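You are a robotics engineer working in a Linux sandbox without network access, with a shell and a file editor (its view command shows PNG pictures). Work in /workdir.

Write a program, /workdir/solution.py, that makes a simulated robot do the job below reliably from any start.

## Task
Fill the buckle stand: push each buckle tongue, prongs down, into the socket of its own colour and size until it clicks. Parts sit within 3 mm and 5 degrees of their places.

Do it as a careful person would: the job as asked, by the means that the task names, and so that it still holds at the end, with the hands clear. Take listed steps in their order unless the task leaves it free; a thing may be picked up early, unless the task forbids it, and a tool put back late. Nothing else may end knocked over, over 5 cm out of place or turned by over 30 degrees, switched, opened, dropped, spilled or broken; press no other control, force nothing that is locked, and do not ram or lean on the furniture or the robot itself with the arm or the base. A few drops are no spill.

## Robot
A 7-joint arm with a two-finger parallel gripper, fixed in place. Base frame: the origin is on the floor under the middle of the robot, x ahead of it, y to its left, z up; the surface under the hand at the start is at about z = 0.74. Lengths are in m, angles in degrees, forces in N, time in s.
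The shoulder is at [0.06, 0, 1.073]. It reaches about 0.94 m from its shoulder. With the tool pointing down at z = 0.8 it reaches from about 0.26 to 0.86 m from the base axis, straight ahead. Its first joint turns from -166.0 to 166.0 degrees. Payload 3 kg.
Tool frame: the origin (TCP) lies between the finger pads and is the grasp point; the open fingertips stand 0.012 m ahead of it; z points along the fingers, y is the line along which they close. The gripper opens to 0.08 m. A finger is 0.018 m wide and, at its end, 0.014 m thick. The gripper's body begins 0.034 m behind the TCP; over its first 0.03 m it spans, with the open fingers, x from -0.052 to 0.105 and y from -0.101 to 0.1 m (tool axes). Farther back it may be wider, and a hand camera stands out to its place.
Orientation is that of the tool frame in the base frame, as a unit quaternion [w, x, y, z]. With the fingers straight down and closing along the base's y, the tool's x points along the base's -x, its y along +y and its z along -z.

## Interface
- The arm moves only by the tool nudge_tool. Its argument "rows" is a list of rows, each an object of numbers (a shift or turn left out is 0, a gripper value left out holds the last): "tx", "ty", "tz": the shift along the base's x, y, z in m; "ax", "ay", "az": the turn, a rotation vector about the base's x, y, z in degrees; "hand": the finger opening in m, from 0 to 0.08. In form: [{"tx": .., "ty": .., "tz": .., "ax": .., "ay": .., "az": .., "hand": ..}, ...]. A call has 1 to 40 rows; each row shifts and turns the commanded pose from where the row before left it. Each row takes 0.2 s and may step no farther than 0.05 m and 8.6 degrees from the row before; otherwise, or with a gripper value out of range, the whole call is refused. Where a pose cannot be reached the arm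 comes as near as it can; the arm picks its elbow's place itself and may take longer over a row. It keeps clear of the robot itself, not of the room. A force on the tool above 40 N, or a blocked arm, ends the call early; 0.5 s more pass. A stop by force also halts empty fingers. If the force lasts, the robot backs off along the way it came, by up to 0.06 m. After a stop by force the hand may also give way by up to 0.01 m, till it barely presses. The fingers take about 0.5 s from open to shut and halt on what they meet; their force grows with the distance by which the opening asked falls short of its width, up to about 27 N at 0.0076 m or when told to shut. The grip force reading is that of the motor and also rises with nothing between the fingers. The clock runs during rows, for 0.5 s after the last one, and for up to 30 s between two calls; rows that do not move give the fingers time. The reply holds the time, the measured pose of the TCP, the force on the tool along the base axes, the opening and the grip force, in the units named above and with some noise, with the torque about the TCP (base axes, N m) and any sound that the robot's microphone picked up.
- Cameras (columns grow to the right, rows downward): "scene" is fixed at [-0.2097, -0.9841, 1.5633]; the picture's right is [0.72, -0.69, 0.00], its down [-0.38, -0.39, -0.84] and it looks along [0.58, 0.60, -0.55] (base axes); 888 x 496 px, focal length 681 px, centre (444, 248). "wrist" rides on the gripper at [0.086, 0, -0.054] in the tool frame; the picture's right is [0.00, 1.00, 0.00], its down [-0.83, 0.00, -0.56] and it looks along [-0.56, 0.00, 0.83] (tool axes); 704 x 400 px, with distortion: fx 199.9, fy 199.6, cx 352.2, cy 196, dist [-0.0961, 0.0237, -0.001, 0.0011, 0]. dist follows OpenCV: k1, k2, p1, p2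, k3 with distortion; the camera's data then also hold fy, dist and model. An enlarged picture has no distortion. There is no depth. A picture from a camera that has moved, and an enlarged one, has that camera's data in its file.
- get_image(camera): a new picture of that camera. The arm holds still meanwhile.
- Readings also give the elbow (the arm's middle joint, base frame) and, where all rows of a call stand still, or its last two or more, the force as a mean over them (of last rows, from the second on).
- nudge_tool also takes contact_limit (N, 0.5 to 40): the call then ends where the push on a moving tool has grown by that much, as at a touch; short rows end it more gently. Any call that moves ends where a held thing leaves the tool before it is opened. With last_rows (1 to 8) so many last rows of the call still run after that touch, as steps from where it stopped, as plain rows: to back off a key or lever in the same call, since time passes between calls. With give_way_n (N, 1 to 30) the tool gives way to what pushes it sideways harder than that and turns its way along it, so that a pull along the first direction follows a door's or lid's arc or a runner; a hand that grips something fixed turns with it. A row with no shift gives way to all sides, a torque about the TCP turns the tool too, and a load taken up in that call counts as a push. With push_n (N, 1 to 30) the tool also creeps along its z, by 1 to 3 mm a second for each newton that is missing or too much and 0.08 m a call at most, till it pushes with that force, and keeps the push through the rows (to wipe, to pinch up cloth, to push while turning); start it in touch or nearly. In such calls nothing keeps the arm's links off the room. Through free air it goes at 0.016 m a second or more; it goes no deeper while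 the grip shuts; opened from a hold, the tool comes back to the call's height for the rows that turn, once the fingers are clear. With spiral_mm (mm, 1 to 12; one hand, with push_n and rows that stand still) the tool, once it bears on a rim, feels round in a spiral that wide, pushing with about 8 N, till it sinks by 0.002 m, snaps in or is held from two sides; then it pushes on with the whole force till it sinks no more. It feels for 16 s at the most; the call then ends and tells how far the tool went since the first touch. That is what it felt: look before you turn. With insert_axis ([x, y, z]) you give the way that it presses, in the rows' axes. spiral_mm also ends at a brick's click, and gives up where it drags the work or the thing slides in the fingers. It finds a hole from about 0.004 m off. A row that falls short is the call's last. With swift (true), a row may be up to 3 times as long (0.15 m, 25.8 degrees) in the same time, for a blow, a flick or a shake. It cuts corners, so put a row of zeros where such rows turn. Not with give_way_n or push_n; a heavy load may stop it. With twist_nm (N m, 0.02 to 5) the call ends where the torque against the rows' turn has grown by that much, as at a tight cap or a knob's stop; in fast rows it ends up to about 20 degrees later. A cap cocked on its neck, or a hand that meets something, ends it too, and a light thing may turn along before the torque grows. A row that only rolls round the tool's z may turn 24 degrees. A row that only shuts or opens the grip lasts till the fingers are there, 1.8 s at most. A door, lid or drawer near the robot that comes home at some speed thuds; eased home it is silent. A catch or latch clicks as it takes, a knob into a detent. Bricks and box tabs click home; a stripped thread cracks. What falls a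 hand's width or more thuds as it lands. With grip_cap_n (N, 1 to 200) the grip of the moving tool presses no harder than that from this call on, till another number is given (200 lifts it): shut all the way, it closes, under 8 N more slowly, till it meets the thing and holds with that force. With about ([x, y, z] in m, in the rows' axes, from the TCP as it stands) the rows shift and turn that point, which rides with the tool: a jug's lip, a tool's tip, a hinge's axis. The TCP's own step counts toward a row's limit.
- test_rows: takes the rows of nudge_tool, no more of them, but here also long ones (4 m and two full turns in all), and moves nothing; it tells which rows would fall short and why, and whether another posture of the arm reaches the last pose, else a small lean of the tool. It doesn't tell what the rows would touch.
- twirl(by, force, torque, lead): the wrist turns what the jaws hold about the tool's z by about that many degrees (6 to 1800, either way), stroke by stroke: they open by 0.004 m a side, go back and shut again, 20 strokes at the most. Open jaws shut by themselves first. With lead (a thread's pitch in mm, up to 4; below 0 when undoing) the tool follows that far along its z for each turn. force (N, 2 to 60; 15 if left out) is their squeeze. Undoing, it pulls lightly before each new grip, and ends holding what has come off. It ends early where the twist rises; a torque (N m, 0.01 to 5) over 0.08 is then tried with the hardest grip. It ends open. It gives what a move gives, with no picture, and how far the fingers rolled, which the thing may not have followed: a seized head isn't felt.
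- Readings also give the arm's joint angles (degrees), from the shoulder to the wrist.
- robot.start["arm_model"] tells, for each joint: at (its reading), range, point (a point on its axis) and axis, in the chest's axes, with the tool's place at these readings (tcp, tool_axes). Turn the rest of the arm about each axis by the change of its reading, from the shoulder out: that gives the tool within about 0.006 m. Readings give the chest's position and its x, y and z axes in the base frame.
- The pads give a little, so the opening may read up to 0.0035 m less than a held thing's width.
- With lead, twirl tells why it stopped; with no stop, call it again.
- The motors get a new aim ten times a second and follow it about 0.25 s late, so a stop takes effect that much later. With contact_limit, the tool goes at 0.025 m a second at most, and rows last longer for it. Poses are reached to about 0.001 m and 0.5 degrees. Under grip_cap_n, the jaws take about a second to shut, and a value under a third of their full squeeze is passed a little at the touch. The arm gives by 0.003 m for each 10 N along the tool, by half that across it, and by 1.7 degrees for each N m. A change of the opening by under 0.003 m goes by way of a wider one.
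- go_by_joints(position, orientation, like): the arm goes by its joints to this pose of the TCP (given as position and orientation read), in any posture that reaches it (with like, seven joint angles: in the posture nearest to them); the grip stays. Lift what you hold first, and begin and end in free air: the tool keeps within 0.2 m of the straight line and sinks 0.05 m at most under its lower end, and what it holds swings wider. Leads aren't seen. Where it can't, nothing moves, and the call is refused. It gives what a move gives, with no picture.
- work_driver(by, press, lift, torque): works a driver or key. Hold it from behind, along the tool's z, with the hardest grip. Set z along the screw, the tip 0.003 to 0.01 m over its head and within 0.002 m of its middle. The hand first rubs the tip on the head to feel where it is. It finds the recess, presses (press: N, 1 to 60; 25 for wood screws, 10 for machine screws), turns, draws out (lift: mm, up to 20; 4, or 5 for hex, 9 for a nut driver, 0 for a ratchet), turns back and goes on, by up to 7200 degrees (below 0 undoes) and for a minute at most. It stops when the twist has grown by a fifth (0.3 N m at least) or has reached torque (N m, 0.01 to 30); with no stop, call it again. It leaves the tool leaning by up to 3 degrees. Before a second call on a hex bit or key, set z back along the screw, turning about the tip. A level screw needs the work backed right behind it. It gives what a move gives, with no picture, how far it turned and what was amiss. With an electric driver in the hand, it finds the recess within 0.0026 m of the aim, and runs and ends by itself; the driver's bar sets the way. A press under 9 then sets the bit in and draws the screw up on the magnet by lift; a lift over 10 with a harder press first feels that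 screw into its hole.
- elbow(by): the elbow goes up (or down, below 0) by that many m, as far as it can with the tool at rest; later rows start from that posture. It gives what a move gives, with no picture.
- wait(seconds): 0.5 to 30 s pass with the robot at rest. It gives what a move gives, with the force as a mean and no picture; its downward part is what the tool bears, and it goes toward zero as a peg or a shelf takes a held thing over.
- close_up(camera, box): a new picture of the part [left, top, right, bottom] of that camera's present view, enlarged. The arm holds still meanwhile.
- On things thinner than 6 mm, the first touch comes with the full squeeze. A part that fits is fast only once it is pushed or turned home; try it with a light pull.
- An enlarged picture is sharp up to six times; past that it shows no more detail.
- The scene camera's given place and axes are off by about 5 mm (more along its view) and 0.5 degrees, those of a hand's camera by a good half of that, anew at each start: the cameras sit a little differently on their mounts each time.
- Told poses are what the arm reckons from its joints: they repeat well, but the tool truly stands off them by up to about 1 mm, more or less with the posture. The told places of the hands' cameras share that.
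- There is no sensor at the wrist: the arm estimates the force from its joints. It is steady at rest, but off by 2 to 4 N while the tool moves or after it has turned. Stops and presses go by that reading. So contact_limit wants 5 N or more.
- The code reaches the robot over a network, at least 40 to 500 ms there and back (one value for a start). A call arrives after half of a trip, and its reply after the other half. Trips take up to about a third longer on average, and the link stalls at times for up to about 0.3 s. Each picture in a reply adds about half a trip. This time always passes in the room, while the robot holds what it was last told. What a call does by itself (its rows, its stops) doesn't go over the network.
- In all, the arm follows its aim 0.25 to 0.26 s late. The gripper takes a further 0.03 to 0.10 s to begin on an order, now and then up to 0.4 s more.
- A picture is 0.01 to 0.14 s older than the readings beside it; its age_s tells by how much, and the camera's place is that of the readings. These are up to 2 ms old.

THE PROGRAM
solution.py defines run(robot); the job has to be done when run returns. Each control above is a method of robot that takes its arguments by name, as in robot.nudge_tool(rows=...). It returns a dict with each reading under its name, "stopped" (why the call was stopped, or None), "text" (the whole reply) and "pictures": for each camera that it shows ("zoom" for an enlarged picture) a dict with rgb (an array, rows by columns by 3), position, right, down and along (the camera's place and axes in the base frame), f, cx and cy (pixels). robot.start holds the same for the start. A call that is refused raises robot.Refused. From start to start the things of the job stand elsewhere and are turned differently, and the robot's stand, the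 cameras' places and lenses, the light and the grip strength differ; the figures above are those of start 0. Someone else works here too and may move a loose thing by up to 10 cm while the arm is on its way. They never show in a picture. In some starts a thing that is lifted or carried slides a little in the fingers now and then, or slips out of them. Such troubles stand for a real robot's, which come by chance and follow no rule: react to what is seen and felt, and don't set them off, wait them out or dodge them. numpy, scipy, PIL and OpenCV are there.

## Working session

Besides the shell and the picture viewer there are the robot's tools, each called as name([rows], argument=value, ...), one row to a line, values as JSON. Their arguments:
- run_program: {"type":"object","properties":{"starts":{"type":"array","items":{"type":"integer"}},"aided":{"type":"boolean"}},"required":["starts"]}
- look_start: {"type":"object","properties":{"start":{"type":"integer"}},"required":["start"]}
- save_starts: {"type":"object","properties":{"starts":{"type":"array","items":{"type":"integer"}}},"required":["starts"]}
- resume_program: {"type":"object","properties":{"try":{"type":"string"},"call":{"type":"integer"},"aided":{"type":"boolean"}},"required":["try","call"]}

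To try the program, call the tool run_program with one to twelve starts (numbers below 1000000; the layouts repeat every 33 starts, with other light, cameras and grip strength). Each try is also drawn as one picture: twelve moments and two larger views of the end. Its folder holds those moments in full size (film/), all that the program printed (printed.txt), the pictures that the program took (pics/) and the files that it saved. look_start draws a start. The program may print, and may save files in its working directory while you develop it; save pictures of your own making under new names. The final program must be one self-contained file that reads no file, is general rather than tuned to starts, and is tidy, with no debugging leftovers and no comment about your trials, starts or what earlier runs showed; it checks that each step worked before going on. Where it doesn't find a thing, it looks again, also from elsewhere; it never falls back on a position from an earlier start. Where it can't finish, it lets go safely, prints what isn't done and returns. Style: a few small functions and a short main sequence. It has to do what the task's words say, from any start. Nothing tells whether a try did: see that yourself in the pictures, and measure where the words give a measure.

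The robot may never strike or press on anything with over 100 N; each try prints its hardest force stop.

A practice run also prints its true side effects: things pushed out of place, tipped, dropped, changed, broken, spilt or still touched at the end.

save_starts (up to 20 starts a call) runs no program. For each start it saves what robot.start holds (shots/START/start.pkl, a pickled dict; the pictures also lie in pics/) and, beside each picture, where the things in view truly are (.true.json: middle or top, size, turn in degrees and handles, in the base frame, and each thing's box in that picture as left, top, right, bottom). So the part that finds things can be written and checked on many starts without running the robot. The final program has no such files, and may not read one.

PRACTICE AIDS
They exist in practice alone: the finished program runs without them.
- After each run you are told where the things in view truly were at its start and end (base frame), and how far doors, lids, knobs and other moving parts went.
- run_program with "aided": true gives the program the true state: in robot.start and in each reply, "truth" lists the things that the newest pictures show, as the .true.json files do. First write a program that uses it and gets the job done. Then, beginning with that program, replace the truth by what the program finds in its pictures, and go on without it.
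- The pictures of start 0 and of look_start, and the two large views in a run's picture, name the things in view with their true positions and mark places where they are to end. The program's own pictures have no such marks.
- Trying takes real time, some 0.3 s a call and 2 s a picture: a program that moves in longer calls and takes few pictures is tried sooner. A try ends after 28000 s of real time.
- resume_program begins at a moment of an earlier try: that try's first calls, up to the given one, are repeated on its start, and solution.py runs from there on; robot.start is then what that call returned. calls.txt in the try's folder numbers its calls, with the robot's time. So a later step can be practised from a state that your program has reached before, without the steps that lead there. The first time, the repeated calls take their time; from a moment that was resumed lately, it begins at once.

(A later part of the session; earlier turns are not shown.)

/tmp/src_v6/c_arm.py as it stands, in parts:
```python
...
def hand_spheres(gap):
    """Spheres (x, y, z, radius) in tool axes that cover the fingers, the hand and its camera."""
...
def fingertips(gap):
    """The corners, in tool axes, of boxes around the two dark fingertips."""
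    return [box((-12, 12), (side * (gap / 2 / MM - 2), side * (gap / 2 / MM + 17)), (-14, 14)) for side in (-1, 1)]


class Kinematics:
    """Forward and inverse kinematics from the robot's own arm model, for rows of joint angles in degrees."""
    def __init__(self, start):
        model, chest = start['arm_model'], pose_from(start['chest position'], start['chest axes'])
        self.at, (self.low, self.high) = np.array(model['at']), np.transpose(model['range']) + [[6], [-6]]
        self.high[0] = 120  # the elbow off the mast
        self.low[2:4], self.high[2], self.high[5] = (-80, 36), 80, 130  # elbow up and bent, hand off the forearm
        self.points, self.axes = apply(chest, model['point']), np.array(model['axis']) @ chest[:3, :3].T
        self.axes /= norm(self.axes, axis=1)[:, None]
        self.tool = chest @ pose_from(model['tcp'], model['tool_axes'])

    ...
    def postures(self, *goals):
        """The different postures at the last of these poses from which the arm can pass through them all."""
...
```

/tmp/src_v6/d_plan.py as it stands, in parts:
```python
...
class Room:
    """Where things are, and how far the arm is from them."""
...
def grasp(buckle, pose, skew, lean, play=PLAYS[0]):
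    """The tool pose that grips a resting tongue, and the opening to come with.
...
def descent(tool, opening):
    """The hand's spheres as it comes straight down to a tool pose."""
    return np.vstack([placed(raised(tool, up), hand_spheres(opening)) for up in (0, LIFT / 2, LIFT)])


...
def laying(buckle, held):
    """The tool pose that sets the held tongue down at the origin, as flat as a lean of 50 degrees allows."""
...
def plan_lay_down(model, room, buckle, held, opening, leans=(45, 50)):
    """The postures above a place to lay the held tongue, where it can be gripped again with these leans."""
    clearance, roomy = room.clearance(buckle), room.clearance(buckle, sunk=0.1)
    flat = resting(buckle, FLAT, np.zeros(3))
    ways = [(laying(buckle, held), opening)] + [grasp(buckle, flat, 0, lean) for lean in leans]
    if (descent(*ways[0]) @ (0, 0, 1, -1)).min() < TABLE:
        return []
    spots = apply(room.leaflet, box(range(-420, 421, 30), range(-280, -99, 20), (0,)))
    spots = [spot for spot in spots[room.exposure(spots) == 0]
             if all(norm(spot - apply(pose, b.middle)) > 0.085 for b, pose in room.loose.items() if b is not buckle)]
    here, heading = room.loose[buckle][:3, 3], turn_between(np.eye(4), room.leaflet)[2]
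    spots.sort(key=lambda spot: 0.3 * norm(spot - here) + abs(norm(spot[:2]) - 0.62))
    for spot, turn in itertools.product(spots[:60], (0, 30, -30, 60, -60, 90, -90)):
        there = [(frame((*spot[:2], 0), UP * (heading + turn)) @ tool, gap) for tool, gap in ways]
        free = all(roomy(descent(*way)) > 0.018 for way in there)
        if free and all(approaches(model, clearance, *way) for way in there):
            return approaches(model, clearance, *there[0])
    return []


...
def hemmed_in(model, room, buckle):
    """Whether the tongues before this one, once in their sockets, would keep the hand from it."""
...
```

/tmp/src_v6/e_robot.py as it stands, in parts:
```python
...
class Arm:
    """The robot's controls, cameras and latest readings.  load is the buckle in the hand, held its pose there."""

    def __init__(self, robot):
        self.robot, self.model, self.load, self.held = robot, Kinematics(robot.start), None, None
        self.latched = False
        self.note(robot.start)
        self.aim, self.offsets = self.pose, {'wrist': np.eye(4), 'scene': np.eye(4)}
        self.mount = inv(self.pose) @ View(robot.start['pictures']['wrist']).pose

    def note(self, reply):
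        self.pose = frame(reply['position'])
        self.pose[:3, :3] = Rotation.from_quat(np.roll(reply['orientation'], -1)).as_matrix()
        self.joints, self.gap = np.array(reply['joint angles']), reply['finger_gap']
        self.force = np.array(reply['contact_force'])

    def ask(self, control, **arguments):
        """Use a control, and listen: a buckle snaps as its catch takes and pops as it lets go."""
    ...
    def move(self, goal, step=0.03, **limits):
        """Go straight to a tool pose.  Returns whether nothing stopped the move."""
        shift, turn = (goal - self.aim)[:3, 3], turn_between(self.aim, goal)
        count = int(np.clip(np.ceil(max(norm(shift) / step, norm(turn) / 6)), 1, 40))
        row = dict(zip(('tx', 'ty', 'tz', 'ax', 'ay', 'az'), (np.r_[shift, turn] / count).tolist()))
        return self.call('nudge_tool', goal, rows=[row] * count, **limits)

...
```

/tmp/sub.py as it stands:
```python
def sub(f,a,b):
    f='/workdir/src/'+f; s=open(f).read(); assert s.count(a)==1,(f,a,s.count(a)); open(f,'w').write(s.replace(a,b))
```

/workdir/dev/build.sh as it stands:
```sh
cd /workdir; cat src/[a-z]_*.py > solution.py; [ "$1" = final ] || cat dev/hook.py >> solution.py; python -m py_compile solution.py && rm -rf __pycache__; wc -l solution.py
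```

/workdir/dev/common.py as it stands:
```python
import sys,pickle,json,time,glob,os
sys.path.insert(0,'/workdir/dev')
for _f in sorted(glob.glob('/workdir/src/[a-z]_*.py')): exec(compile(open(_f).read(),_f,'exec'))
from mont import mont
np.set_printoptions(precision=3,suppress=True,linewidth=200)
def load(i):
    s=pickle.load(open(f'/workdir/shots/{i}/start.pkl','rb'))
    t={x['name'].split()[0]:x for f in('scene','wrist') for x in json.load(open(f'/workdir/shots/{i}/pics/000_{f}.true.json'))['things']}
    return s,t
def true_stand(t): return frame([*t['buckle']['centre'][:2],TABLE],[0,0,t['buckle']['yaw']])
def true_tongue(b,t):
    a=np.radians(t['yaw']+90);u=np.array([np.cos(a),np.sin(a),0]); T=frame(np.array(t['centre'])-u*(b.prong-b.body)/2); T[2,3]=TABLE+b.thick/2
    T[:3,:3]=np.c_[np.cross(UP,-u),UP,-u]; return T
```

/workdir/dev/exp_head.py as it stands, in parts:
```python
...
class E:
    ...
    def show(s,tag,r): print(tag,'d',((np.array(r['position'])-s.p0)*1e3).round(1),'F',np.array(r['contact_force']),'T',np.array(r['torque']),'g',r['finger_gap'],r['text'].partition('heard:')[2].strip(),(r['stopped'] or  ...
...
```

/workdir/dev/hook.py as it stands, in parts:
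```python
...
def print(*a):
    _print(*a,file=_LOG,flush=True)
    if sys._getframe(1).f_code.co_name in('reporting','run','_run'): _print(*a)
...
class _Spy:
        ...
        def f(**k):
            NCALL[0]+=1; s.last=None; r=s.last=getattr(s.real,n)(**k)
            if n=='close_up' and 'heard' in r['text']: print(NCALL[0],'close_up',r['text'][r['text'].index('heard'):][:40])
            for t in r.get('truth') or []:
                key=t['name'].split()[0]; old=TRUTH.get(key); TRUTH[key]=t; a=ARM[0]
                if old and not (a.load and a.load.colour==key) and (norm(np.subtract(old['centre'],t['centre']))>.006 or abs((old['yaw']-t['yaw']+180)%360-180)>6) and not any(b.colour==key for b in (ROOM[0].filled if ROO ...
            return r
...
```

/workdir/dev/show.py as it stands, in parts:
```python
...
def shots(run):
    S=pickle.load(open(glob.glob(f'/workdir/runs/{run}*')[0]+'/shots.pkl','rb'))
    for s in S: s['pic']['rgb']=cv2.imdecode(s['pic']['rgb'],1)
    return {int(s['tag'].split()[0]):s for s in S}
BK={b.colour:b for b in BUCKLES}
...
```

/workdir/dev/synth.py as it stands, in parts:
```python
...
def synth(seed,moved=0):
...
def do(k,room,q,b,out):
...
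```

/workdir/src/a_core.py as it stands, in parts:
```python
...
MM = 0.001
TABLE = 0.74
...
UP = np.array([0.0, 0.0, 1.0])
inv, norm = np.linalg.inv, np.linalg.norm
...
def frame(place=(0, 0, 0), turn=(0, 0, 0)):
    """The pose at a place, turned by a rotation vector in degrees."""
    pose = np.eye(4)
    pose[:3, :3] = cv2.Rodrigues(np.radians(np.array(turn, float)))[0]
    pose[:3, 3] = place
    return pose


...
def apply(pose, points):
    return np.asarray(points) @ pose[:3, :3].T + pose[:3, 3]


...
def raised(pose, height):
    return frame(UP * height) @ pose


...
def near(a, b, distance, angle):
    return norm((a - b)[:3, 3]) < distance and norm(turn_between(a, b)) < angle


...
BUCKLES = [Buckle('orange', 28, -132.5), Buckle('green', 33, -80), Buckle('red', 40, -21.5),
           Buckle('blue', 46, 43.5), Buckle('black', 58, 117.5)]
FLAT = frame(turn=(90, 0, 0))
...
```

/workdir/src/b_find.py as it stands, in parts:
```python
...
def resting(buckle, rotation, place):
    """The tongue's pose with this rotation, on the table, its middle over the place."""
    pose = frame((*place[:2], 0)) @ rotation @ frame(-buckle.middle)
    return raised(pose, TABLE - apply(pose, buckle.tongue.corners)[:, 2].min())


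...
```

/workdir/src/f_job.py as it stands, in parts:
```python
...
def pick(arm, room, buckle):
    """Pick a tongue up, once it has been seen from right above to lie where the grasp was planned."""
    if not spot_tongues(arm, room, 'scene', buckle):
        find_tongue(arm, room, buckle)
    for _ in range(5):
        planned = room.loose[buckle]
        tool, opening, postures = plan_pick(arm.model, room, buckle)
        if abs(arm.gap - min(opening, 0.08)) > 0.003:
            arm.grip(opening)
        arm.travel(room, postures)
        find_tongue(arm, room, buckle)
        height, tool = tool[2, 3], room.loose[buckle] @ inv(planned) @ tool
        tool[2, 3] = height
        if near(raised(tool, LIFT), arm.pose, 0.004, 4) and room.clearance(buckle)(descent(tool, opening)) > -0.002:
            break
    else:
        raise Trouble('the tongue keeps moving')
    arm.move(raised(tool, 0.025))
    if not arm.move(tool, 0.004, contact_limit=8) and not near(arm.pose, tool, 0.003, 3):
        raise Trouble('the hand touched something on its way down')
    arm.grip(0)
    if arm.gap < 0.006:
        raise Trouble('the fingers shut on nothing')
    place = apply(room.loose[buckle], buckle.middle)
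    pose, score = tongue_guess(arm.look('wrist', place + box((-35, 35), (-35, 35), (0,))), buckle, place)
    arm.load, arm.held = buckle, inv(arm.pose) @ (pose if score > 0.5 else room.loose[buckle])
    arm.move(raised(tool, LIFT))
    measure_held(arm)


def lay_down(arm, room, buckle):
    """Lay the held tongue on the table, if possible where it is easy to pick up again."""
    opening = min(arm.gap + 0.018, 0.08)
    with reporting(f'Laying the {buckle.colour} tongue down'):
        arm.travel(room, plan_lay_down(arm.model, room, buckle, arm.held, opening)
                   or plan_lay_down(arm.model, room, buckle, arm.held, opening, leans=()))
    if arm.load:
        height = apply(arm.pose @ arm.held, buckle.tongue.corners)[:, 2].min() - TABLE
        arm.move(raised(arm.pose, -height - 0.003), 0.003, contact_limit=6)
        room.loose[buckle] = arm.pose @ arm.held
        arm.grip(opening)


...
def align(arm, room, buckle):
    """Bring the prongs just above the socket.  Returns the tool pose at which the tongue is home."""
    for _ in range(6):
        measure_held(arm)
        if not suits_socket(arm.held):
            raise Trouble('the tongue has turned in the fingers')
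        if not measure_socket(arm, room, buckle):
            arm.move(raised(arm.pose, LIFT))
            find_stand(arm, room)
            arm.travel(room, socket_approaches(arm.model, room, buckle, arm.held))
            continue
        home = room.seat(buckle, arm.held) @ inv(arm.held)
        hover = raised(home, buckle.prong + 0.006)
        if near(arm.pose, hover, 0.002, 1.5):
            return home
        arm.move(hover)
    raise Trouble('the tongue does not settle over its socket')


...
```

```bash
cd /workdir; grep -n -B14 -A12 "no clear way" runs/036_start314/log.txt | cut -c1-230; cat > dev/laytest.py <<'E'
exec(open('/workdir/dev/show.py').read().split("if __name__")[0])
L=pickle.load(open('/workdir/dev/layouts.pkl','rb'))
run,i,col=sys.argv[1],int(sys.argv[2]),sys.argv[3]
S=pickle.load(open(f'/workdir/runs/{run}/shots.pkl','rb')); S={int(s['tag'].split()[0]):s for s in S}
s=S[i]; b=BK[col]; P=max(s['fits'],key=lambda f:f[2])[1]; held=inv(s['T'])@P
print(held, s['gap'])
opening=min(s['gap']+.018,.08)
tool=laying(b,held); print(tool, np.degrees(np.arctan2(tool[2,0],-tool[2,2])))
d=descent(tool,opening); print((d@(0,0,1,-1)).min()-TABLE, (d@(0,0,1,-1)).argmin())
print('box lowest',min(apply(tool,t)[:,2].min() for t in fingertips(opening))-TABLE)
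E
python dev/laytest.py 037_start324 40 orange
```

```text
97-96 t122 pick/travel/swing [-43 47 21 88 -48 38 -80] p[ 0.7358 -0.3374 0.862 ] e[-0.2 0.1 -0.5] F[-6.8 -1.3 -1.2] g0.0624 q[-42 47 20 88 -46 37 -81]   
98-97 t123 pick/travel/swing [ -40 51 15 79 -33 40 -114] p[ 0.7352 -0.3851 0.8545] e[-0.4 0.3 0.2] F[-5.1 -0.3 -1.7] g0.0624 q[ -39 51 14 79 -32 40 -115]   
99-98 t125 pick/travel/swing [ -37 56 8 70 -18 41 -149] p[ 0.7348 -0.4333 0.8463] e[-0.4 -0.1 0.2] F[-8.3 -1.3 -2. ] g0.0624 q[ -38 56 9 70 -19 42 -149]   
100-99 t126 pick/travel/swing [ -37 60 8 68 -18 39 -149] p[ 0.7353 -0.4337 0.8068] e[ 0.1 -0.5 0.7] F[-7.1 -2. -0.4] g0.0624 q[ -38 60 8 68 -19 39 -148]   
101-   100 wrist pick/find_t/spot_t stand unseen
102-   101 wrist pick/find_t/spot_t guess red 0.96 at [ 0.7515 -0.4467  0.7477] up [0. 1. 0.] yaw -127.2 
103-   102 wrist pick/find_t/spot_t guess black 0.15 at [ 0.8679 -0.2184  0.769 ] up [-1.  0.  0.] yaw -179.4 
104-103 t130 pick/move 1x{tx0.0019, ty-0.0012, tz-0.025, ay0.3663, az0.3666} p[ 0.7368 -0.4347 0.7817] e[-0.4 -0.3 0.6] F[-7.2 -2.6 -1.8] g0.0624 q[ -38 64 8 65 -19 39 -149]   
105-104 t132 pick/move 7x{tz-0.0036}{contact_limit8} p[ 0.7366 -0.4343 0.7566] e[-0.6 0.1 0.5] F[1.4 1.4 0.9] g0.0624 q[ -37 67 8 63 -20 38 -149]   
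106-105 t133 pick/grip 1x{hand0.0} p[ 0.7367 -0.4345 0.7561] e[-0.5 -0.1 -0. ] F[1.6 2.1 0.8] g0.0397 q[ -37 67 8 63 -20 38 -149]   
107-   106 wrist pick guess red 0.79 at [ 0.7523 -0.4544  0.7508] up [-0.    1.    0.01] yaw -144.5 
108-107 t134 pick/move 2x{tz0.025} p[ 0.7368 -0.4346 0.806 ] e[-0.4 -0.2 -0.1] F[-0.5 0.6 0.7] g0.0397 q[ -38 61 9 67 -19 40 -149]   
109-   108 wrist pick/measur fit red 0.85 moved [ 0.1 -0.7 -0.3] [-3.9 -0.5 -0.5]
110-   held [21.7  1.4 11.8] lean 18.9 x [-0.051  0.999  0.004] tries 1 best 0.85
111:Laying the red tongue down: there is no clear way
112-109 t139 let_go/lay_do/move 19x{ty0.0001, tz-0.003}{contact_limit6} p[ 0.7372 -0.4331 0.7546] e[-0.1 -0.4 5.2] F[0.6 0.4 0.5] g0.0397 q[ -37 68 8 63 -20 38 -148] stopped in row 19: the force on the tool changed by as much as w
113-110 t140 let_go/lay_do/grip 1x{hand0.0577} p[ 0.7373 -0.433 0.7546] e[-0. -0.1 -0. ] F[1.2 0.4 0. ] g0.0576 q[ -37 68 8 63 -20 38 -148]   
114-111 t141 let_go/move 2x{ty-0.0001, tz0.025, ay-0.1149} p[ 0.7366 -0.4333 0.8044] e[-0.7 -0.3 -0.2] F[3. 0.7 1.1] g0.0576 q[ -38 61 9 67 -20 40 -149]   
115-   112 scene pick/spot_t stand unseen
116-   113 scene pick/spot_t guess red 0.96 at [ 0.7507 -0.4518  0.7479] up [-0.  1. -0.] yaw -144.7 
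117-114 t144 pick/travel/swing [ -36 62 6 65 -17 40 -147] p[ 0.7395 -0.4359 0.8059] e[-0.2 0.4 0.3] F[0.4 2.2 1.1] g0.0576 q[ -38 62 8 66 -19 40 -146]   
118-   115 wrist pick/find_t/spot_t stand unseen
119-   116 wrist pick/find_t/spot_t guess red 0.86 at [ 0.7523 -0.4533  0.7478] up [0. 1. 0.] yaw -144.9 
120-117 t146 pick/move 1x{tx0.0017, ty-0.0014, tz-0.025, ay0.2729, az-0.2387} p[ 0.7414 -0.4382 0.7812] e[ 0.1 -0.5 0.6] F[-0.1 1.5 1.6] g0.0576 q[ -37 66 8 62 -19 40 -146]   
121-118 t148 pick/move 7x{tz-0.0036}{contact_limit8} p[ 0.7414 -0.4381 0.7557] e[ 0.1 -0.4 0.1] F[ 0.7 -2.6 1.3] g0.0576 q[ -37 69 8 59 -20 40 -146]   
122-119 t150 pick/grip 1x{hand0.0} p[ 0.7414 -0.4382 0.7558] e[ 0.1 -0.5 0.2] F[ 1.1 -2.2 1.6] g0.0394 q[ -37 69 8 59 -20 40 -146]   
123-   120 wrist pick guess red 0.86 at [ 0.7528 -0.453   0.7482] up [ 0.  1. -0.] yaw -144.5 
[[ 0.769  0.639  0.001  0.002]
 [ 0.017 -0.022  1.     0.009]
 [ 0.639 -0.769 -0.028  0.007]
 [ 0.     0.     0.     1.   ]] 0.0456
[[ 0.769  0.017  0.639 -0.005]
 [-0.001 -1.     0.028  0.008]
 [ 0.639 -0.022 -0.769  0.75 ]
 [ 0.     0.     0.     1.   ]] 39.751577982233435
-0.001808917135853405 18
box lowest -0.009697175248347456
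```

```bash
cd /workdir; cat dev/synth.py; grep -nE "REFUSED|body|tongue:" runs/037_start325/log.txt | cut -c1-260
```

```text
exec(open('/workdir/dev/common.py').read())
L=pickle.load(open('dev/layouts.pkl','rb'))
def gap(A,B): return max((np.c_[P[:,:2],np.ones(len(P))]@ConvexHull(Q[:,:2]).equations.T).min(0).max() for P,Q in((A,B),(B,A)))
def jitter(T,rng,d,a,about=None):
    c=T[:3,3] if about is None else about
    return frame(c+np.r_[rng.uniform(-d,d,2),0],UP*rng.uniform(-a,a))@frame(-c)@T
def synth(seed,moved=0):
    rng=np.random.default_rng(seed); pick=lambda:L[rng.integers(33)]
    A=pick(); leaf=jitter(A['leaf'],rng,.03,3)
    while True:
        st=jitter(pick()['stand'],rng,.01,3)
        if gap(apply(st,BASE),LEAFLET)>.016: break
    T={}
    for b in BUCKLES:
        for n in range(2000):
            t=jitter(pick()['tong'][b.colour],rng,.03+moved,15); P=apply(t,b.tongue.corners)
            if gap(P,apply(st,BASE))>.022 and gap(P,LEAFLET)>.025 and all(gap(P,apply(u,c.tongue.corners))>.018 for c,u in T.items()) and .35<norm(apply(leaf@t,b.middle)[:2]) and norm(apply(leaf@t,b.middle)-(.06,0,1.073))<.947 and -.32<apply(t,b.middle)[1]<.1: break
        T[b]=t
    room=Room(leaf@st,leaf)
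    for b in BUCKLES: room.loose[b]=leaf@T[b]; room.seen_table.append(apply(room.loose[b],b.tongue.corners))
    return Kinematics(A['start']),room,np.array(A['start']['joint angles'])
def do(k,room,q,b,out):
    for rep in range(4):
        tool,op,post=plan_pick(k,room,b); held=inv(tool)@room.loose[b]
        path=route(k,room,q,post,hand_spheres(op)); out.append(f"pick sk{np.degrees(np.arccos(min(1,abs(held[1,0])))):.0f} op{op*1000:.0f} cl{room.clearance(b,.1)(descent(tool,op))*1000:.0f} {np.degrees(np.arcsin(tool[2,0])):.0f}"); q=path[-1]
        hand=np.vstack([hand_spheres(op),[*apply(held,b.middle),0.035]])
        post=socket_approaches(k,room,b,held)
        if post: break
        lay=plan_lay_down(k,room,b,held,op)
        path=route(k,room,q,lay,hand,b); out.append("LAY"); q=path[-1]; room.loose[b]=raised(k.forward(q[None])[0][0],-LIFT)@held
    path=route(k,room,q,post,hand,b); out.append(f"ins h{k.forward(path)[0][:,2,3].max()-TABLE:.2f}"); del room.loose[b]; room.filled.append(b)
    return path[-1]
if __name__=='__main__':
  for i in eval(sys.argv[1]):
    k,room,q=synth(i); 
    try:
        for across,turn in ((-0.05,-50),(0,0),(0.05,50)):
            q=route(k,room,q,k.postures(room.leaflet @ frame((across, -0.16, 0.2), UP * (turn - 90)) @ frame(turn=(180, 0, 0))),hand_spheres(.08))[-1]
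    except Trouble as e: print(i,'FAIL lookout',across,turn)
    for rnd,bs in enumerate(([b for b in BUCKLES if hemmed_in(k,room,b)],BUCKLES,BUCKLES)):
      for b in bs:
        if b in room.filled: continue
        out=['FIRST']*(rnd==0);t0=time.time(); p=apply(room.loose[b],b.middle)
        try: q=do(k,room,q,b,out)
        except Trouble as e: out.append(('FAIL ' if rnd==2 else 'LATER ')+str(e)+f' r{norm(p[:2]):.2f} at {apply(inv(room.leaflet),p)[:2]}')
        print(i,b.colour,'%.1fs'%(time.time()-t0),' | '.join(out),flush=True)
108:106 REFUSED [ -85   43   80  161 -140    1   66]
111:109 REFUSED [ -84   58   76  168 -144    6  100]
113:111 REFUSED [ -84   58   76  168 -144    6  100]
114:112 REFUSED [ -85   55   76  167 -141    6   88]
115:113 t133 travel/swing/swing/swing/move 2x{tx-0.0078, ty0.0058, tz0.0026, ax2.3515, ay3.322, az-2.3784} p[0.297 0.2219 0.9083] e[ 3.4 -3.1 -1.1] F[-2.5 -8. -2.2] g0.0396 q[ -88 60 73 169 -130 10 67]   ["out of reach, approached as far as the arm can: row 2 
116:The red tongue: the arm was stopped on its way
117:114 REFUSED [ -89   50   64  168 -139  -11   67]
118:115 REFUSED [ -88   55   68  169 -134    0   67]
119:116 REFUSED [ -88   57   71  169 -132    5   67]
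120:117 t135 let_go/lay_do/travel/swing/swing/swing/move 1x{tx-0.0072, ty-0.0077, tz-0.0012, ax1.7877, ay0.3198, az1.9594} p[0.2972 0.2219 0.9083] e[7.4 7.7 1.2] F[-1.8 -8.4 -1.9] g0.0396 q[ -88 60 73 169 -130 10 67]   ["out of reach, approached as far as the 
165:162 REFUSED [-93  78  78 168 -72  41  77]
167:164 REFUSED [-93  78  78 168 -72  41  77]
169:166 REFUSED [-93  78  78 168 -72  41  77]
171:168 REFUSED [ -84   66   68  168 -134    8   86]
172:169 REFUSED [-88  58  79 170 -83  13  68]
173:170 REFUSED [-90  54  85 172 -57  15  60]
174:171 t219 travel/swing/swing/swing/move 3x{tx0.0022, ty0.003, tz0.0032, ax0.4202, ay-4.0328, az1.7517} p[0.3253 0.214 0.9076] e[-4.2 -5.1 -6.3] F[-0.5 2.6 0.8] g0.0396 q[-91 48 91 174 -31 15 48]   ["out of reach, approached as far as the arm can: row 2 (row
175:The red tongue: the arm was stopped on its way
205:200 REFUSED [-85  71  77 168 -99  42  79]
207:202 REFUSED [-85  71  77 168 -99  42  79]
208:203 REFUSED [-83  65  78 165 -84  42  76]
209:204 t266 travel/swing/swing/swing/move 2x{tx-0.0051, ty0.0054, tz0.0029, ax1.4639, ay-4.4314, az2.2569} p[0.3389 0.1867 0.8444] e[ 9.9 -10.4 -5.8] F[0. 2.1 0.8] g0.0395 q[-80 59 79 162 -69 41 73]   ["out of reach, approached as far as the arm can: row 1 (r
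210:The red tongue: the arm was stopped on its way
211:205 REFUSED [-93  60  80 168 -65  44  73]
212:206 REFUSED [-86  59  79 165 -67  42  73]
213:207 REFUSED [-83  59  79 163 -68  42  73]
215:209 REFUSED [-86  59  79 165 -67  42  73]
216:210 t269 let_go/lay_do/travel/swing/swing/swing/move 1x{tx-0.0087, ty-0.0093, tz-0.0001, ay1.792, az-1.9938} p[0.3312 0.1765 0.8447] e[8.6 9.9 0.9] F[-1.1 2.4 0.9] g0.0395 q[-90 91 77 162 -85 71 80]   ["out of reach, approached as far as the arm can: row 1
```

```bash
cd /workdir; grep -n -B40 -A6 "does not settle" runs/037_start349/log.txt | grep -v "fit " | cut -c1-220 | head -60
```

```text
227-225 t302 insert/push_h/press/move 4x{tx0.0003, tz0.001, ax0.1046} p[0.4565 0.6047 0.8466] e[-0.8 0.4 0.8] F[-1.8 -0.5 -0.2] g0.0574 q[ 19 54 31 100 -73 -8 27]  TIP [ -0.1   1.  -35.7] sh 2.7 Fy -0.8 ['heard: pop']
228-226 t303 insert/push_h/press/move 1x{tz-0.001} p[0.457 0.6044 0.8455] e[-0.3 0.1 0.7] F[-3.7 0.3 0.1] g0.0573 q[ 19 55 31 99 -73 -8 26]  TIP [  0.4   0.7 -36.8] sh 1.6 Fy -0.4 
229-227 t306 insert/draw_o/move 10x{tz0.0048} p[0.4576 0.6039 0.8934] e[ 0.6 -0.5 1. ] F[-2.3 -0.1 -2. ] g0.0573 q[ 11 52 42 104 -69 -2 20]  TIP [ 1.4  0.2 11. ] sh 49.4 Fy -0.5 
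231-   held [10.1 -0.7 20.3] lean 45.5 x [-0.001  1.    -0.002] tries 1 best 0.94
233-230 t307 insert/push_h/align/move 1x{tx-0.0014, ty0.0006, tz-0.0049, ax-0.8901, ay-0.323} p[0.4566 0.6044 0.8878] e[ 1. -0.6 0.3] F[-1.6 -0.3 -1. ] g0.0573 q[ 12 52 40 104 -70 -1 20]  TIP [ 1.2 -0.3  6.3] sh 44.7 Fy 
235-   held [10.1 -0.7 20.3] lean 45.4 x [ 0.001  1.    -0.003] tries 1 best 0.94
237-233 t309 insert/push_h/enter/move 1x{tx0.0001, ty-0.0001, tz-0.0028, az-0.1703} p[0.4562 0.6046 0.8855] e[ 0.5 -0.3 0.8] F[0.5 0.1 0.5] g0.0573 q[ 12 52 40 103 -70 -2 21]  TIP [ 0.6 -0.1  3.8] sh 42.2 Fy 0.2 
238-234 t311 insert/push_h/enter/move 8x{tz-0.0019}{contact_limit7} p[0.4561 0.6047 0.8698] e[ 0.4 -0.2 0.1] F[-1.1 0.5 -1.2] g0.0573 q[ 15 53 37 102 -71 -4 22]  TIP [  0.5  -0.1 -11.9] sh 26.5 Fy 0.3 
239-235 t313 insert/push_h/press/move 10x{tz-0.0028}{contact_limit25} p[0.4562 0.605 0.8441] e[0.5 0.1 2.8] F[0.1 6.8 4.9] g0.0574 q[ 19 55 32 99 -74 -7 27]  TIP [  0.2   0.5 -37.5] sh 0.9 Fy 6.7 ['heard: snap']
240-236 t315 insert/push_h/press/move 4x{tx0.0001, tz0.001, ax0.0847, ay0.0643} p[0.4557 0.6053 0.8443] e[-0.5 0.3 -0.8] F[ -0.5 9.3 -10.3] g0.0578 q[ 18 55 33 100 -74 -6 26]  TIP [ -0.3   0.3 -37.4] sh 1.0 Fy 9.1 
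241-237 t316 insert/push_h/press/move 1x{tz-0.001} p[0.4563 0.6048 0.8456] e[ 0.1 -0.2 1.5] F[-0.7 0. -1.2] g0.0573 q[ 18 55 32 99 -74 -6 27]  TIP [  0.4   0.2 -36.1] sh 2.3 Fy -0.1 ['heard: pop']
242-238 t318 insert/draw_o/move 10x{tz0.0048} p[0.4563 0.6044 0.8928] e[ 0. -0.4 1.1] F[-0.5 0.3 -1.9] g0.0573 q[ 11 52 42 104 -70 0 20]  TIP [ 0.6 -0.1 11.1] sh 49.5 Fy 0.2 
244-   held [ 9.6 -0.7 20.2] lean 46.0 x [ 0.002  1.    -0.003] tries 1 best 0.93
246-241 t320 insert/push_h/align/move 1x{tx-0.0007, tz-0.0044, ax-0.7924, az-0.0651} p[0.4563 0.6047 0.8893] e[ 0.7 -0.1 2. ] F[-0.1 -0.4 0.3] g0.0573 q[ 11 52 42 104 -70 0 20]  TIP [0.9 0.1 8.1] sh 46.5 Fy -0.4 
248-   held [ 9.5 -0.7 20.2] lean 45.9 x [ 0.002  1.    -0.003] tries 1 best 0.94
250-244 t321 insert/push_h/align/move 1x{tx-0.0002, ty0.0001, ax0.1153, az0.0677} p[0.4563 0.6046 0.8893] e[ 0.9 -0.4 2. ] F[-0.3 -0.1 0.1] g0.0573 q[ 11 52 42 104 -70 0 20]  TIP [ 1.2 -0.2  8. ] sh 46.4 Fy -0.2 
252-   held [ 9.6 -0.7 20.2] lean 45.9 x [ 0.002  1.    -0.003] tries 1 best 0.94
254-247 t323 insert/push_h/align/move 1x{tx0.0001} p[0.4563 0.6046 0.8893] e[ 0.9 -0.4 2.1] F[-0.6 -0.3 -0.4] g0.0573 q[ 11 52 42 104 -70 0 20]  TIP [ 1.1 -0.2  8.1] sh 46.5 Fy -0.4 
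256-   held [ 9.6 -0.7 20.2] lean 45.9 x [ 0.001  1.    -0.003] tries 1 best 0.94
258-250 t324 insert/push_h/align/move 1x{ty0.0001} p[0.4563 0.6046 0.8893] e[ 0.9 -0.5 2. ] F[-0.4 -0.6 -0.5] g0.0573 q[ 11 52 42 104 -70 0 20]  TIP [ 1.1 -0.3  8. ] sh 46.4 Fy -0.7 
260-   held [ 9.6 -0.7 20.2] lean 45.9 x [ 0.002  1.    -0.003] tries 1 best 0.95
262-253 t326 insert/push_h/align/move 1x{ty-0.0001} p[0.4563 0.6046 0.8893] e[ 0.9 -0.4 2. ] F[-0.6 -0.4 -0.4] g0.0573 q[ 11 52 42 104 -70 0 20]  TIP [ 1.1 -0.2  8. ] sh 46.4 Fy -0.5 
264-   held [ 9.6 -0.7 20.2] lean 45.9 x [ 0.002  1.    -0.003] tries 1 best 0.95
266-256 t327 insert/push_h/align/move 1x{} p[0.4563 0.6046 0.8893] e[ 0.9 -0.4 2. ] F[-0.5 -0.3 -0.5] g0.0573 q[ 11 52 42 104 -70 0 20]  TIP [ 1.1 -0.2  8. ] sh 46.4 Fy -0.4 
267:The black tongue: the tongue does not settle over its socket
268-257 t329 let_go/lay_do/travel/swing [ -1 36 44 121 -74 -4 20] p[0.4567 0.5044 0.9292] e[ 0.3 -0.1 -0.3] F[-0.1 -0.3 -0.1] g0.0573 q[ -2 36 44 121 -72 -4 18]   
269-258 t331 let_go/lay_do/travel/swing [ 11 24 37 129 -38 7 21] p[0.4273 0.4902 0.9155] e[-0. -0.4 0.2] F[ 0.2 0.3 -0.1] g0.0573 q[ 12 23 36 130 -36 6 20]   
270-259 t332 let_go/lay_do/travel/swing [ 24 18 29 132 -2 15 23] p[0.3981 0.4773 0.901 ] e[-0.1 0.5 -0.1] F[ 0.4 -2.5 1. ] g0.0573 q[ 24 18 29 132 -2 15 23]   
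271-260 t334 let_go/lay_do/travel/swing [ 37 15 20 134 33 19 24] p[0.3692 0.4625 0.887 ] e[ 0. -0.4 0.1] F[ 0.7 -3.5 1.5] g0.0573 q[ 37 15 19 134 34 18 24]   
272-261 t336 let_go/lay_do/travel/swing [ 48 14 11 137 68 19 25] p[0.3405 0.4486 0.8728] e[ 0.4 -0.4 0.1] F[-1.5 -5.1 2.7] g0.0573 q[ 46 14 13 137 67 18 26]   
273-262 t337 let_go/lay_do/travel/swing [ 59 13 3 139 101 18 27] p[0.3115 0.4354 0.8585] e[0.5 0.2 0. ] F[-2.5 -5.9 3.3] g0.0573 q[ 58 13 4 139 100 18 27]   
```

```bash
cd /workdir; cat dev/presses.py; python - <<'E'
import re,glob,numpy as np
np.set_printoptions(precision=1,suppress=True,linewidth=200)
rows=[]
for f in sorted(glob.glob('/workdir/runs/03[3-7]_*/log.txt')+glob.glob('/workdir/runs/029_*/log.txt')+glob.glob('/workdir/runs/02[0-2]_*/log.txt')):
    L=[l for l in open(f) if re.match(r'\s*\d+ t\d+ ',l)]
    def g(l): return np.array(re.search(r' e\[([^\]]*)\]',l)[1].split(),float),np.array(re.search(r' F\[([^\]]*)\]',l)[1].split(),float)
    for i,l in enumerate(L):
        if 'press/move' in l and 'contact_limit' not in l and 'contact_limit' in L[i-1] and 'press/move' in L[i+1]:
            j=i-1
            while 'enter' not in L[j]: j-=1
            (e0,F0),(e1,F1),(e2,F2),(ee,Fe)=g(L[i-1]),g(l),g(L[i+1]),g(L[j])
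            rows.append((e0[2],F0[2],e1[2],F1[2],'pop' in l+L[i+1],ee[2],Fe[2]))
R=np.array(rows); print(len(R),R[:,4].sum())
print('e0 F0 e1 F1 pop ee Fe'); print(R[R[:,4]>0])
ok=R[R[:,4]==0]
print('F1 pct',np.percentile(ok[:,3],[1,5,25,50,75,95,99]))
k=(ok[:,1]-ok[:,3])/(ok[:,0]-ok[:,2]); print('k',np.percentile(k,[1,5,25,50,75,95,99]))
pred=R[:,1]-3.5*(R[:,0]+1); print('pred pop',np.sort(pred[R[:,4]>0])); print('pred ok',np.percentile(pred[R[:,4]==0],[1,5,25,50,75,95,99]))
print('F0',np.percentile(R[:,1],[1,5,25,50,75,95,99]),'e0',np.percentile(R[:,0],[1,5,25,50,75,95,99]))
E
```

```text
import sys,glob,re,numpy as np
rows=[]
for pat in sys.argv[1:]:
  for f in sorted(glob.glob(f'runs/{pat}_*/log.txt')):
    L=open(f).read().split('\n'); i=0
    while i<len(L):
        if 'press/move' in L[i]:
            j=i
            while 'press/move' in L[j]: j+=1
            g=L[i:j]; nxt=L[j:j+2]
            num=lambda l,k:[float(x) for x in re.search(k+r'\[([^\]]*)\]',l).group(1).split()]
            if len(g)>=3:
                rows.append(dict(f=f.split('/')[1],call=g[0].split()[0],stages=len(g)-2,snap=any('snap' in l for l in g),pop=any('pop' in l for l in g),latepop=any('pop' in l and 'releas' in l for l in nxt),
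                  Fp=num(g[-3],' F')[2],Fpull=num(g[-2],' F'),risen=(num(g[-2],' p')[2]-num(g[-3],' p')[2])*1e3,gap=float(re.search(r' g(0\.\d+)',g[-3]).group(1)),e=num(g[-3],' e')))
            i=j
        else: i+=1
print(len(rows),'presses; snap',sum(r['snap'] for r in rows),'pop',sum(r['pop'] for r in rows),'late',sum(r['latepop'] for r in rows),'two-stage',sum(r['stages']>1 for r in rows))
for r in rows:
    if r['pop'] or r['latepop'] or not r['snap'] or r['risen']>.3 or r['stages']>1: print({k:(round(v,3) if isinstance(v,float) else v) for k,v in r.items()})
print(np.percentile([r['Fpull'][2] for r in rows],[1,10,50,90,99]))
351 20.0
e0 F0 e1 F1 pop ee Fe
[[  2.8   5.7  -0.1   2.7   1.    0.3   1.4]
 [  3.1   7.6  -1.    0.1   1.   -0.8   0.1]
 [  2.3   6.2   0.2  -1.5   1.    0.2   1.4]
 [  1.6   4.2   0.1  -0.6   1.    0.   -0.3]
 [  3.    7.1   0.3   0.9   1.    0.2   0.2]
 [  1.8   3.7  -0.9  -1.2   1.    0.   -0.2]
 [  1.8   8.3  -1.1   2.1   1.   -0.2  -1. ]
 [  2.1   5.7  -1.   -2.5   1.   -0.2   2.1]
 [  2.4   8.8   0.1   0.2   1.   -0.1   0. ]
 [  2.6   6.7  -1.   -3.4   1.   -0.7   0.4]
 [  1.6   5.7   0.4   1.2   1.    0.1  -1.2]
 [  6.   14.2  -1.4 -10.1   1.    0.6   1.2]
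 [  6.3  13.2  -1.   -9.2   1.   -0.3  -0.6]
 [  2.    3.1  -0.9  -1.8   1.    0.4   1. ]
 [  2.8   7.4   0.   -0.4   1.   -0.    0. ]
 [  2.5   5.7   0.1   2.3   1.    0.1   1. ]
 [  2.5   9.6  -0.2   2.7   1.   -1.1  -0.8]
 [  2.    5.5  -0.6  -0.2   1.    0.    2.6]
 [  2.8   8.8   0.8  -0.2   1.   -0.7  -0.1]
 [  2.8   4.9  -0.8 -10.3   1.    0.1  -1.2]]
F1 pct [-5.6 -4.3 -3.  -1.6  0.1  1.6  2.4]
k [1.1 1.4 1.8 2.1 2.5 3.1 3.6]
pred pop [-12.4 -10.3  -8.4  -7.6  -7.4  -6.9  -6.7  -6.5  -6.1  -5.9  -5.9  -5.3  -5.1  -5.   -4.9  -4.5  -3.4  -3.1  -2.7  -1.5]
pred ok [-14.9 -10.6  -7.6  -6.2  -5.   -3.2  -2.3]
F0 [ 2.5  3.3  5.   6.4  7.8 10.2 12.5] e0 [1.6 1.8 2.2 2.6 3.  4.  6.5]
```

```bash
cd /workdir; python - <<'E'
exec(open('/tmp/sub.py').read())
sub('c_arm.py', """        self.high[0] = 120  # the elbow off the mast
        self.low[2:4], self.high[2], self.high[5] = (-80, 36), 80, 130  # elbow up and bent, hand off the forearm
""", """        self.low[2:4], self.high[2:4] = (-80, 36), (80, 158)  # the elbow up and bent, the hand off the body
        self.high[[0, 5]] = 120, 130  # the elbow off the mast, the hand off the forearm
""")
sub('d_plan.py', """    flat = resting(buckle, FLAT, np.zeros(3))
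    ways = [(laying(buckle, held), opening)] + [grasp(buckle, flat, 0, lean) for lean in leans]
    if (descent(*ways[0]) @ (0, 0, 1, -1)).min() < TABLE:
        return []
""", """    flat, down = resting(buckle, FLAT, np.zeros(3)), laying(buckle, held)
    drop = max(0, TABLE + 0.1 * MM - (descent(down, opening) @ (0, 0, 1, -1)).min())  # if the fingers touch first
    if drop > 0.005:
        return []
    ways = [(raised(down, drop), opening)] + [grasp(buckle, flat, 0, lean) for lean in leans]
""")
sub('f_job.py', """                   or plan_lay_down(arm.model, room, buckle, arm.held, opening, leans=()))
""", """                   or plan_lay_down(arm.model, room, buckle, arm.held, opening, leans=()) or [arm.came_from])
""")
sub('f_job.py', """    arm.load, arm.held = buckle, inv(arm.pose) @ (pose if score > 0.5 else room.loose[buckle])
""", """    arm.load, arm.held = buckle, inv(arm.pose) @ (pose if score > 0.5 else room.loose[buckle])
""")
sub('f_job.py', """    arm.move(raised(tool, 0.025))
""", """    arm.came_from = arm.joints
    arm.move(raised(tool, 0.025))
""")
sub('f_job.py', '''"""Lay the held tongue on the table, if possible where it is easy to pick up again."""''',
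 '''"""Lay the held tongue on the table: where it is easy to pick up again, or else where it came from."""''')
sub('f_job.py', "if near(arm.pose, hover, 0.002, 1.5):", "if near(arm.aim, hover, 0.002, 1.5):")
sub('e_robot.py', '''    """The robot's controls, cameras and latest readings.  load is the buckle in the hand, held its pose there."""

    def __init__(self, robot):
        self.robot, self.model, self.load, self.held = robot, Kinematics(robot.start), None, None
        self.latched = False
''', '''    """The robot's controls, cameras and latest readings.

    load is the buckle whose tongue is in the hand, held its pose there, came_from the posture above where it lay.
    """

    def __init__(self, robot):
        self.robot, self.model, self.latched = robot, Kinematics(robot.start), False
        self.load = self.held = self.came_from = None
''')
E
cat > dev/real.py <<'E'
exec(open('/workdir/dev/synth.py').read().split("if __name__")[0])
_route=route; J4=[0]
def route(*a,**k):
    p=_route(*a,**k); J4[0]=max(J4[0],p[:,3].max()); return p
for i in eval(sys.argv[1]):
    A=L[i]; k=Kinematics(A['start']); room=Room(A['leaf']@A['stand'],A['leaf']); q=np.array(A['start']['joint angles'])
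    if len(sys.argv)>2: k.high[3]=float(sys.argv[2])
    for b in BUCKLES: room.loose[b]=A['leaf']@A['tong'][b.colour]; room.seen_table.append(apply(room.loose[b],b.tongue.corners))
    try:
        for across,turn in ((-0.05,-50),(0,0),(0.05,50)):
            q=route(k,room,q,k.postures(room.leaflet @ frame((across, -0.16, 0.2), UP * (turn - 90)) @ frame(turn=(180, 0, 0))),hand_spheres(.08))[-1]
    except Trouble as e: print(i,'FAIL lookout',across,turn)
    for rnd,bs in enumerate(([b for b in BUCKLES if hemmed_in(k,room,b)],BUCKLES,BUCKLES)):
      for b in bs:
        if b in room.filled: continue
        out=['FIRST']*(rnd==0);t0=time.time(); p=apply(room.loose[b],b.middle); J4[0]=0
        try: q=do(k,room,q,b,out)
        except Trouble as e: out.append(('FAIL ' if rnd==2 else 'LATER ')+str(e)+f' r{norm(p[:2]):.2f} at {apply(inv(room.leaflet),p)[:2]}')
        print(i,b.colour,'%.1fs'%(time.time()-t0),' | '.join(out),'j4 %.0f'%J4[0],'q',q.round().astype(int),flush=True)
E
export OMP_NUM_THREADS=1 OPENBLAS_NUM_THREADS=1; (python dev/real.py "range(33)" > /tmp/r0.txt 2>&1 & python dev/real.py "range(33)" 168 > /tmp/r1.txt 2>&1; wait); for f in /tmp/r0.txt /tmp/r1.txt; do echo $f $(grep -c LAY $f) ; grep -E "FAIL|LATER|FIRST|Error|line|j4 1(5[3-9]|6)" $f; done
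```

```text
/tmp/r0.txt 20
2 green 0.6s pick sk0 op50 cl60 38 | ins h0.13 j4 157 q [ -17   11  -44  147  153   30 -157]
2 red 2.6s pick sk75 op78 cl50 45 | LAY | pick sk0 op57 cl72 45 | ins h0.14 j4 153 q [ -43   11  -24  140  135   21 -145]
2 black 0.8s pick sk0 op75 cl106 45 | ins h0.16 j4 156 q [ -72   15  -10  132  107   25 -130]
4 green 0.9s pick sk0 op50 cl106 45 | ins h0.13 j4 156 q [  89   40  -76  150  152   25 -110]
4 red 1.0s pick sk0 op57 cl40 45 | ins h0.18 j4 156 q [  75   22  -78  150  154   22 -135]
4 blue 1.0s pick sk0 op63 cl87 45 | ins h0.14 j4 153 q [  25    5  -42  147  153   18 -158]
4 black 1.0s pick sk0 op75 cl97 38 | ins h0.16 j4 158 q [ -23    2   -7  150  141   27 -158]
8 blue 0.6s pick sk0 op63 cl46 45 | ins h0.18 j4 154 q [  39   13   -8  136  129   19 -143]
9 green 0.6s pick sk0 op50 cl106 32 | ins h0.13 j4 158 q [  15    7    5  152  137   41 -164]
9 blue 0.6s pick sk0 op63 cl17 32 | ins h0.18 j4 158 q [  34   14  -27  141  117   47 -148]
12 blue 1.4s pick sk90 op71 cl13 0 | LAY | pick sk0 op63 cl54 45 | ins h0.18 j4 154 q [ -39   48   69  135 -137   24   93]
14 green 0.5s pick sk0 op50 cl106 45 | ins h0.13 j4 156 q [  20   16  -34  138  142   21 -144]
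14 red 0.6s pick sk0 op57 cl10 38 | ins h0.18 j4 154 q [  -4   13  -20  139  140   29 -152]
15 black 0.8s pick sk0 op75 cl97 38 | ins h0.16 j4 153 q [   1   17    1  130  113   30 -140]
28 orange 0.6s pick sk0 op45 cl99 45 | ins h0.12 j4 154 q [  93    8  -32  146 -136   20 -201]
28 green 0.5s pick sk0 op50 cl32 45 | ins h0.13 j4 155 q [  72    4  -18  149 -146   20 -199]
28 red 1.7s pick sk0 op57 cl26 45 | LAY | pick sk0 op57 cl106 45 | ins h0.18 j4 158 q [  20    6   24  145 -157   17 -199]
28 blue 0.6s pick sk0 op63 cl81 45 | ins h0.14 j4 158 q [ -63   66   80  155 -140   46   84]
28 black 1.4s pick sk0 op75 cl21 45 | LAY | pick sk0 op75 cl106 45 | ins h0.16 j4 154 q [  80    5  -48  145  155   15 -157]
29 green 0.6s pick sk0 op50 cl15 45 | ins h0.17 j4 157 q [ -81   12    4  140  105   29 -140]
32 green 0.6s pick sk0 op50 cl73 45 | ins h0.13 j4 158 q [  50   20  -25  129  136   19 -138]
/tmp/r1.txt 20
2 green 0.8s pick sk0 op50 cl60 38 | ins h0.13 j4 157 q [ -16   12  -45  147  153   31 -156]
2 red 3.4s pick sk75 op78 cl50 45 | LAY | pick sk0 op57 cl72 45 | ins h0.14 j4 153 q [ -42   11  -25  140  135   21 -145]
2 black 0.8s pick sk0 op75 cl106 45 | ins h0.16 j4 156 q [ -71   15  -11  132  107   25 -130]
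4 green 0.9s pick sk0 op50 cl106 45 | ins h0.13 j4 156 q [  89   41  -76  151  151   26 -108]
4 red 1.0s pick sk0 op57 cl40 45 | ins h0.18 j4 156 q [  76   23  -78  150  153   23 -134]
4 blue 1.0s pick sk0 op63 cl87 45 | ins h0.14 j4 153 q [  26    5  -43  147  153   18 -157]
4 black 0.9s pick sk0 op75 cl98 45 | ins h0.16 j4 162 q [ -14    4  -13  146  134   18 -148]
8 blue 0.9s pick sk0 op63 cl46 45 | ins h0.18 j4 154 q [  48   13  -17  136  128   20 -141]
9 green 1.0s pick sk0 op50 cl106 32 | ins h0.13 j4 159 q [  22    6   -2  152  137   41 -163]
9 blue 1.0s pick sk0 op63 cl17 32 | ins h0.18 j4 163 q [   4   13    3  140  116   41 -152]
12 blue 2.0s pick sk90 op71 cl13 0 | LAY | pick sk0 op63 cl54 45 | ins h0.18 j4 154 q [ -39   48   69  135 -137   24   92]
14 green 1.0s pick sk0 op50 cl106 45 | ins h0.13 j4 155 q [  28   17  -41  138  140   22 -141]
14 red 1.1s pick sk0 op57 cl10 38 | ins h0.18 j4 155 q [   1   13  -25  140  139   30 -151]
15 black 0.6s pick sk0 op75 cl97 38 | ins h0.16 j4 154 q [   2   17    1  130  113   30 -140]
26 blue 1.0s pick sk0 op63 cl13 45 | ins h0.18 j4 159 q [   6   10  -25  142  116   27 -138]
28 orange 0.5s pick sk0 op45 cl99 45 | ins h0.12 j4 154 q [  93    8  -31  146 -136   20 -201]
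28 green 0.5s pick sk0 op50 cl32 45 | ins h0.13 j4 156 q [  71    4  -17  149 -146   20 -199]
28 red 1.5s pick sk0 op57 cl26 45 | LAY | pick sk0 op57 cl106 45 | ins h0.18 j4 168 q [ -59   75   80  163 -143   61   86]
28 blue 0.5s pick sk0 op63 cl81 45 | ins h0.18 j4 163 q [ -71   70   80  162 -142   49   80]
28 black 1.5s pick sk0 op75 cl21 45 | LAY | pick sk0 op75 cl106 45 | ins h0.16 j4 166 q [ -82   68   80  159 -137   37   69]
29 green 0.6s pick sk0 op50 cl15 45 | ins h0.17 j4 157 q [ -97   13   21  139  104   26 -142]
32 green 0.5s pick sk0 op50 cl73 45 | ins h0.13 j4 158 q [  58   22  -32  130  134   21 -135]
```

```bash
cd /workdir; bash dev/build.sh; awk 'length>120' src/*.py; cat dev/sum.sh
```

```text
1153 solution.py
for d in /workdir/runs/$1_*; do echo "== $(basename $d)"; grep -E "MOVED|INJECT|tongue:|down:|STAND|REFUSED|Stopped|Not done|All five|Traceback|Error|heard: [^s]|heard: snap[^']|left|stopped"  $d/log.txt | grep -v "let_go.*move.*the force on the tool changed" | cut -c1-${2:-200}; done
```

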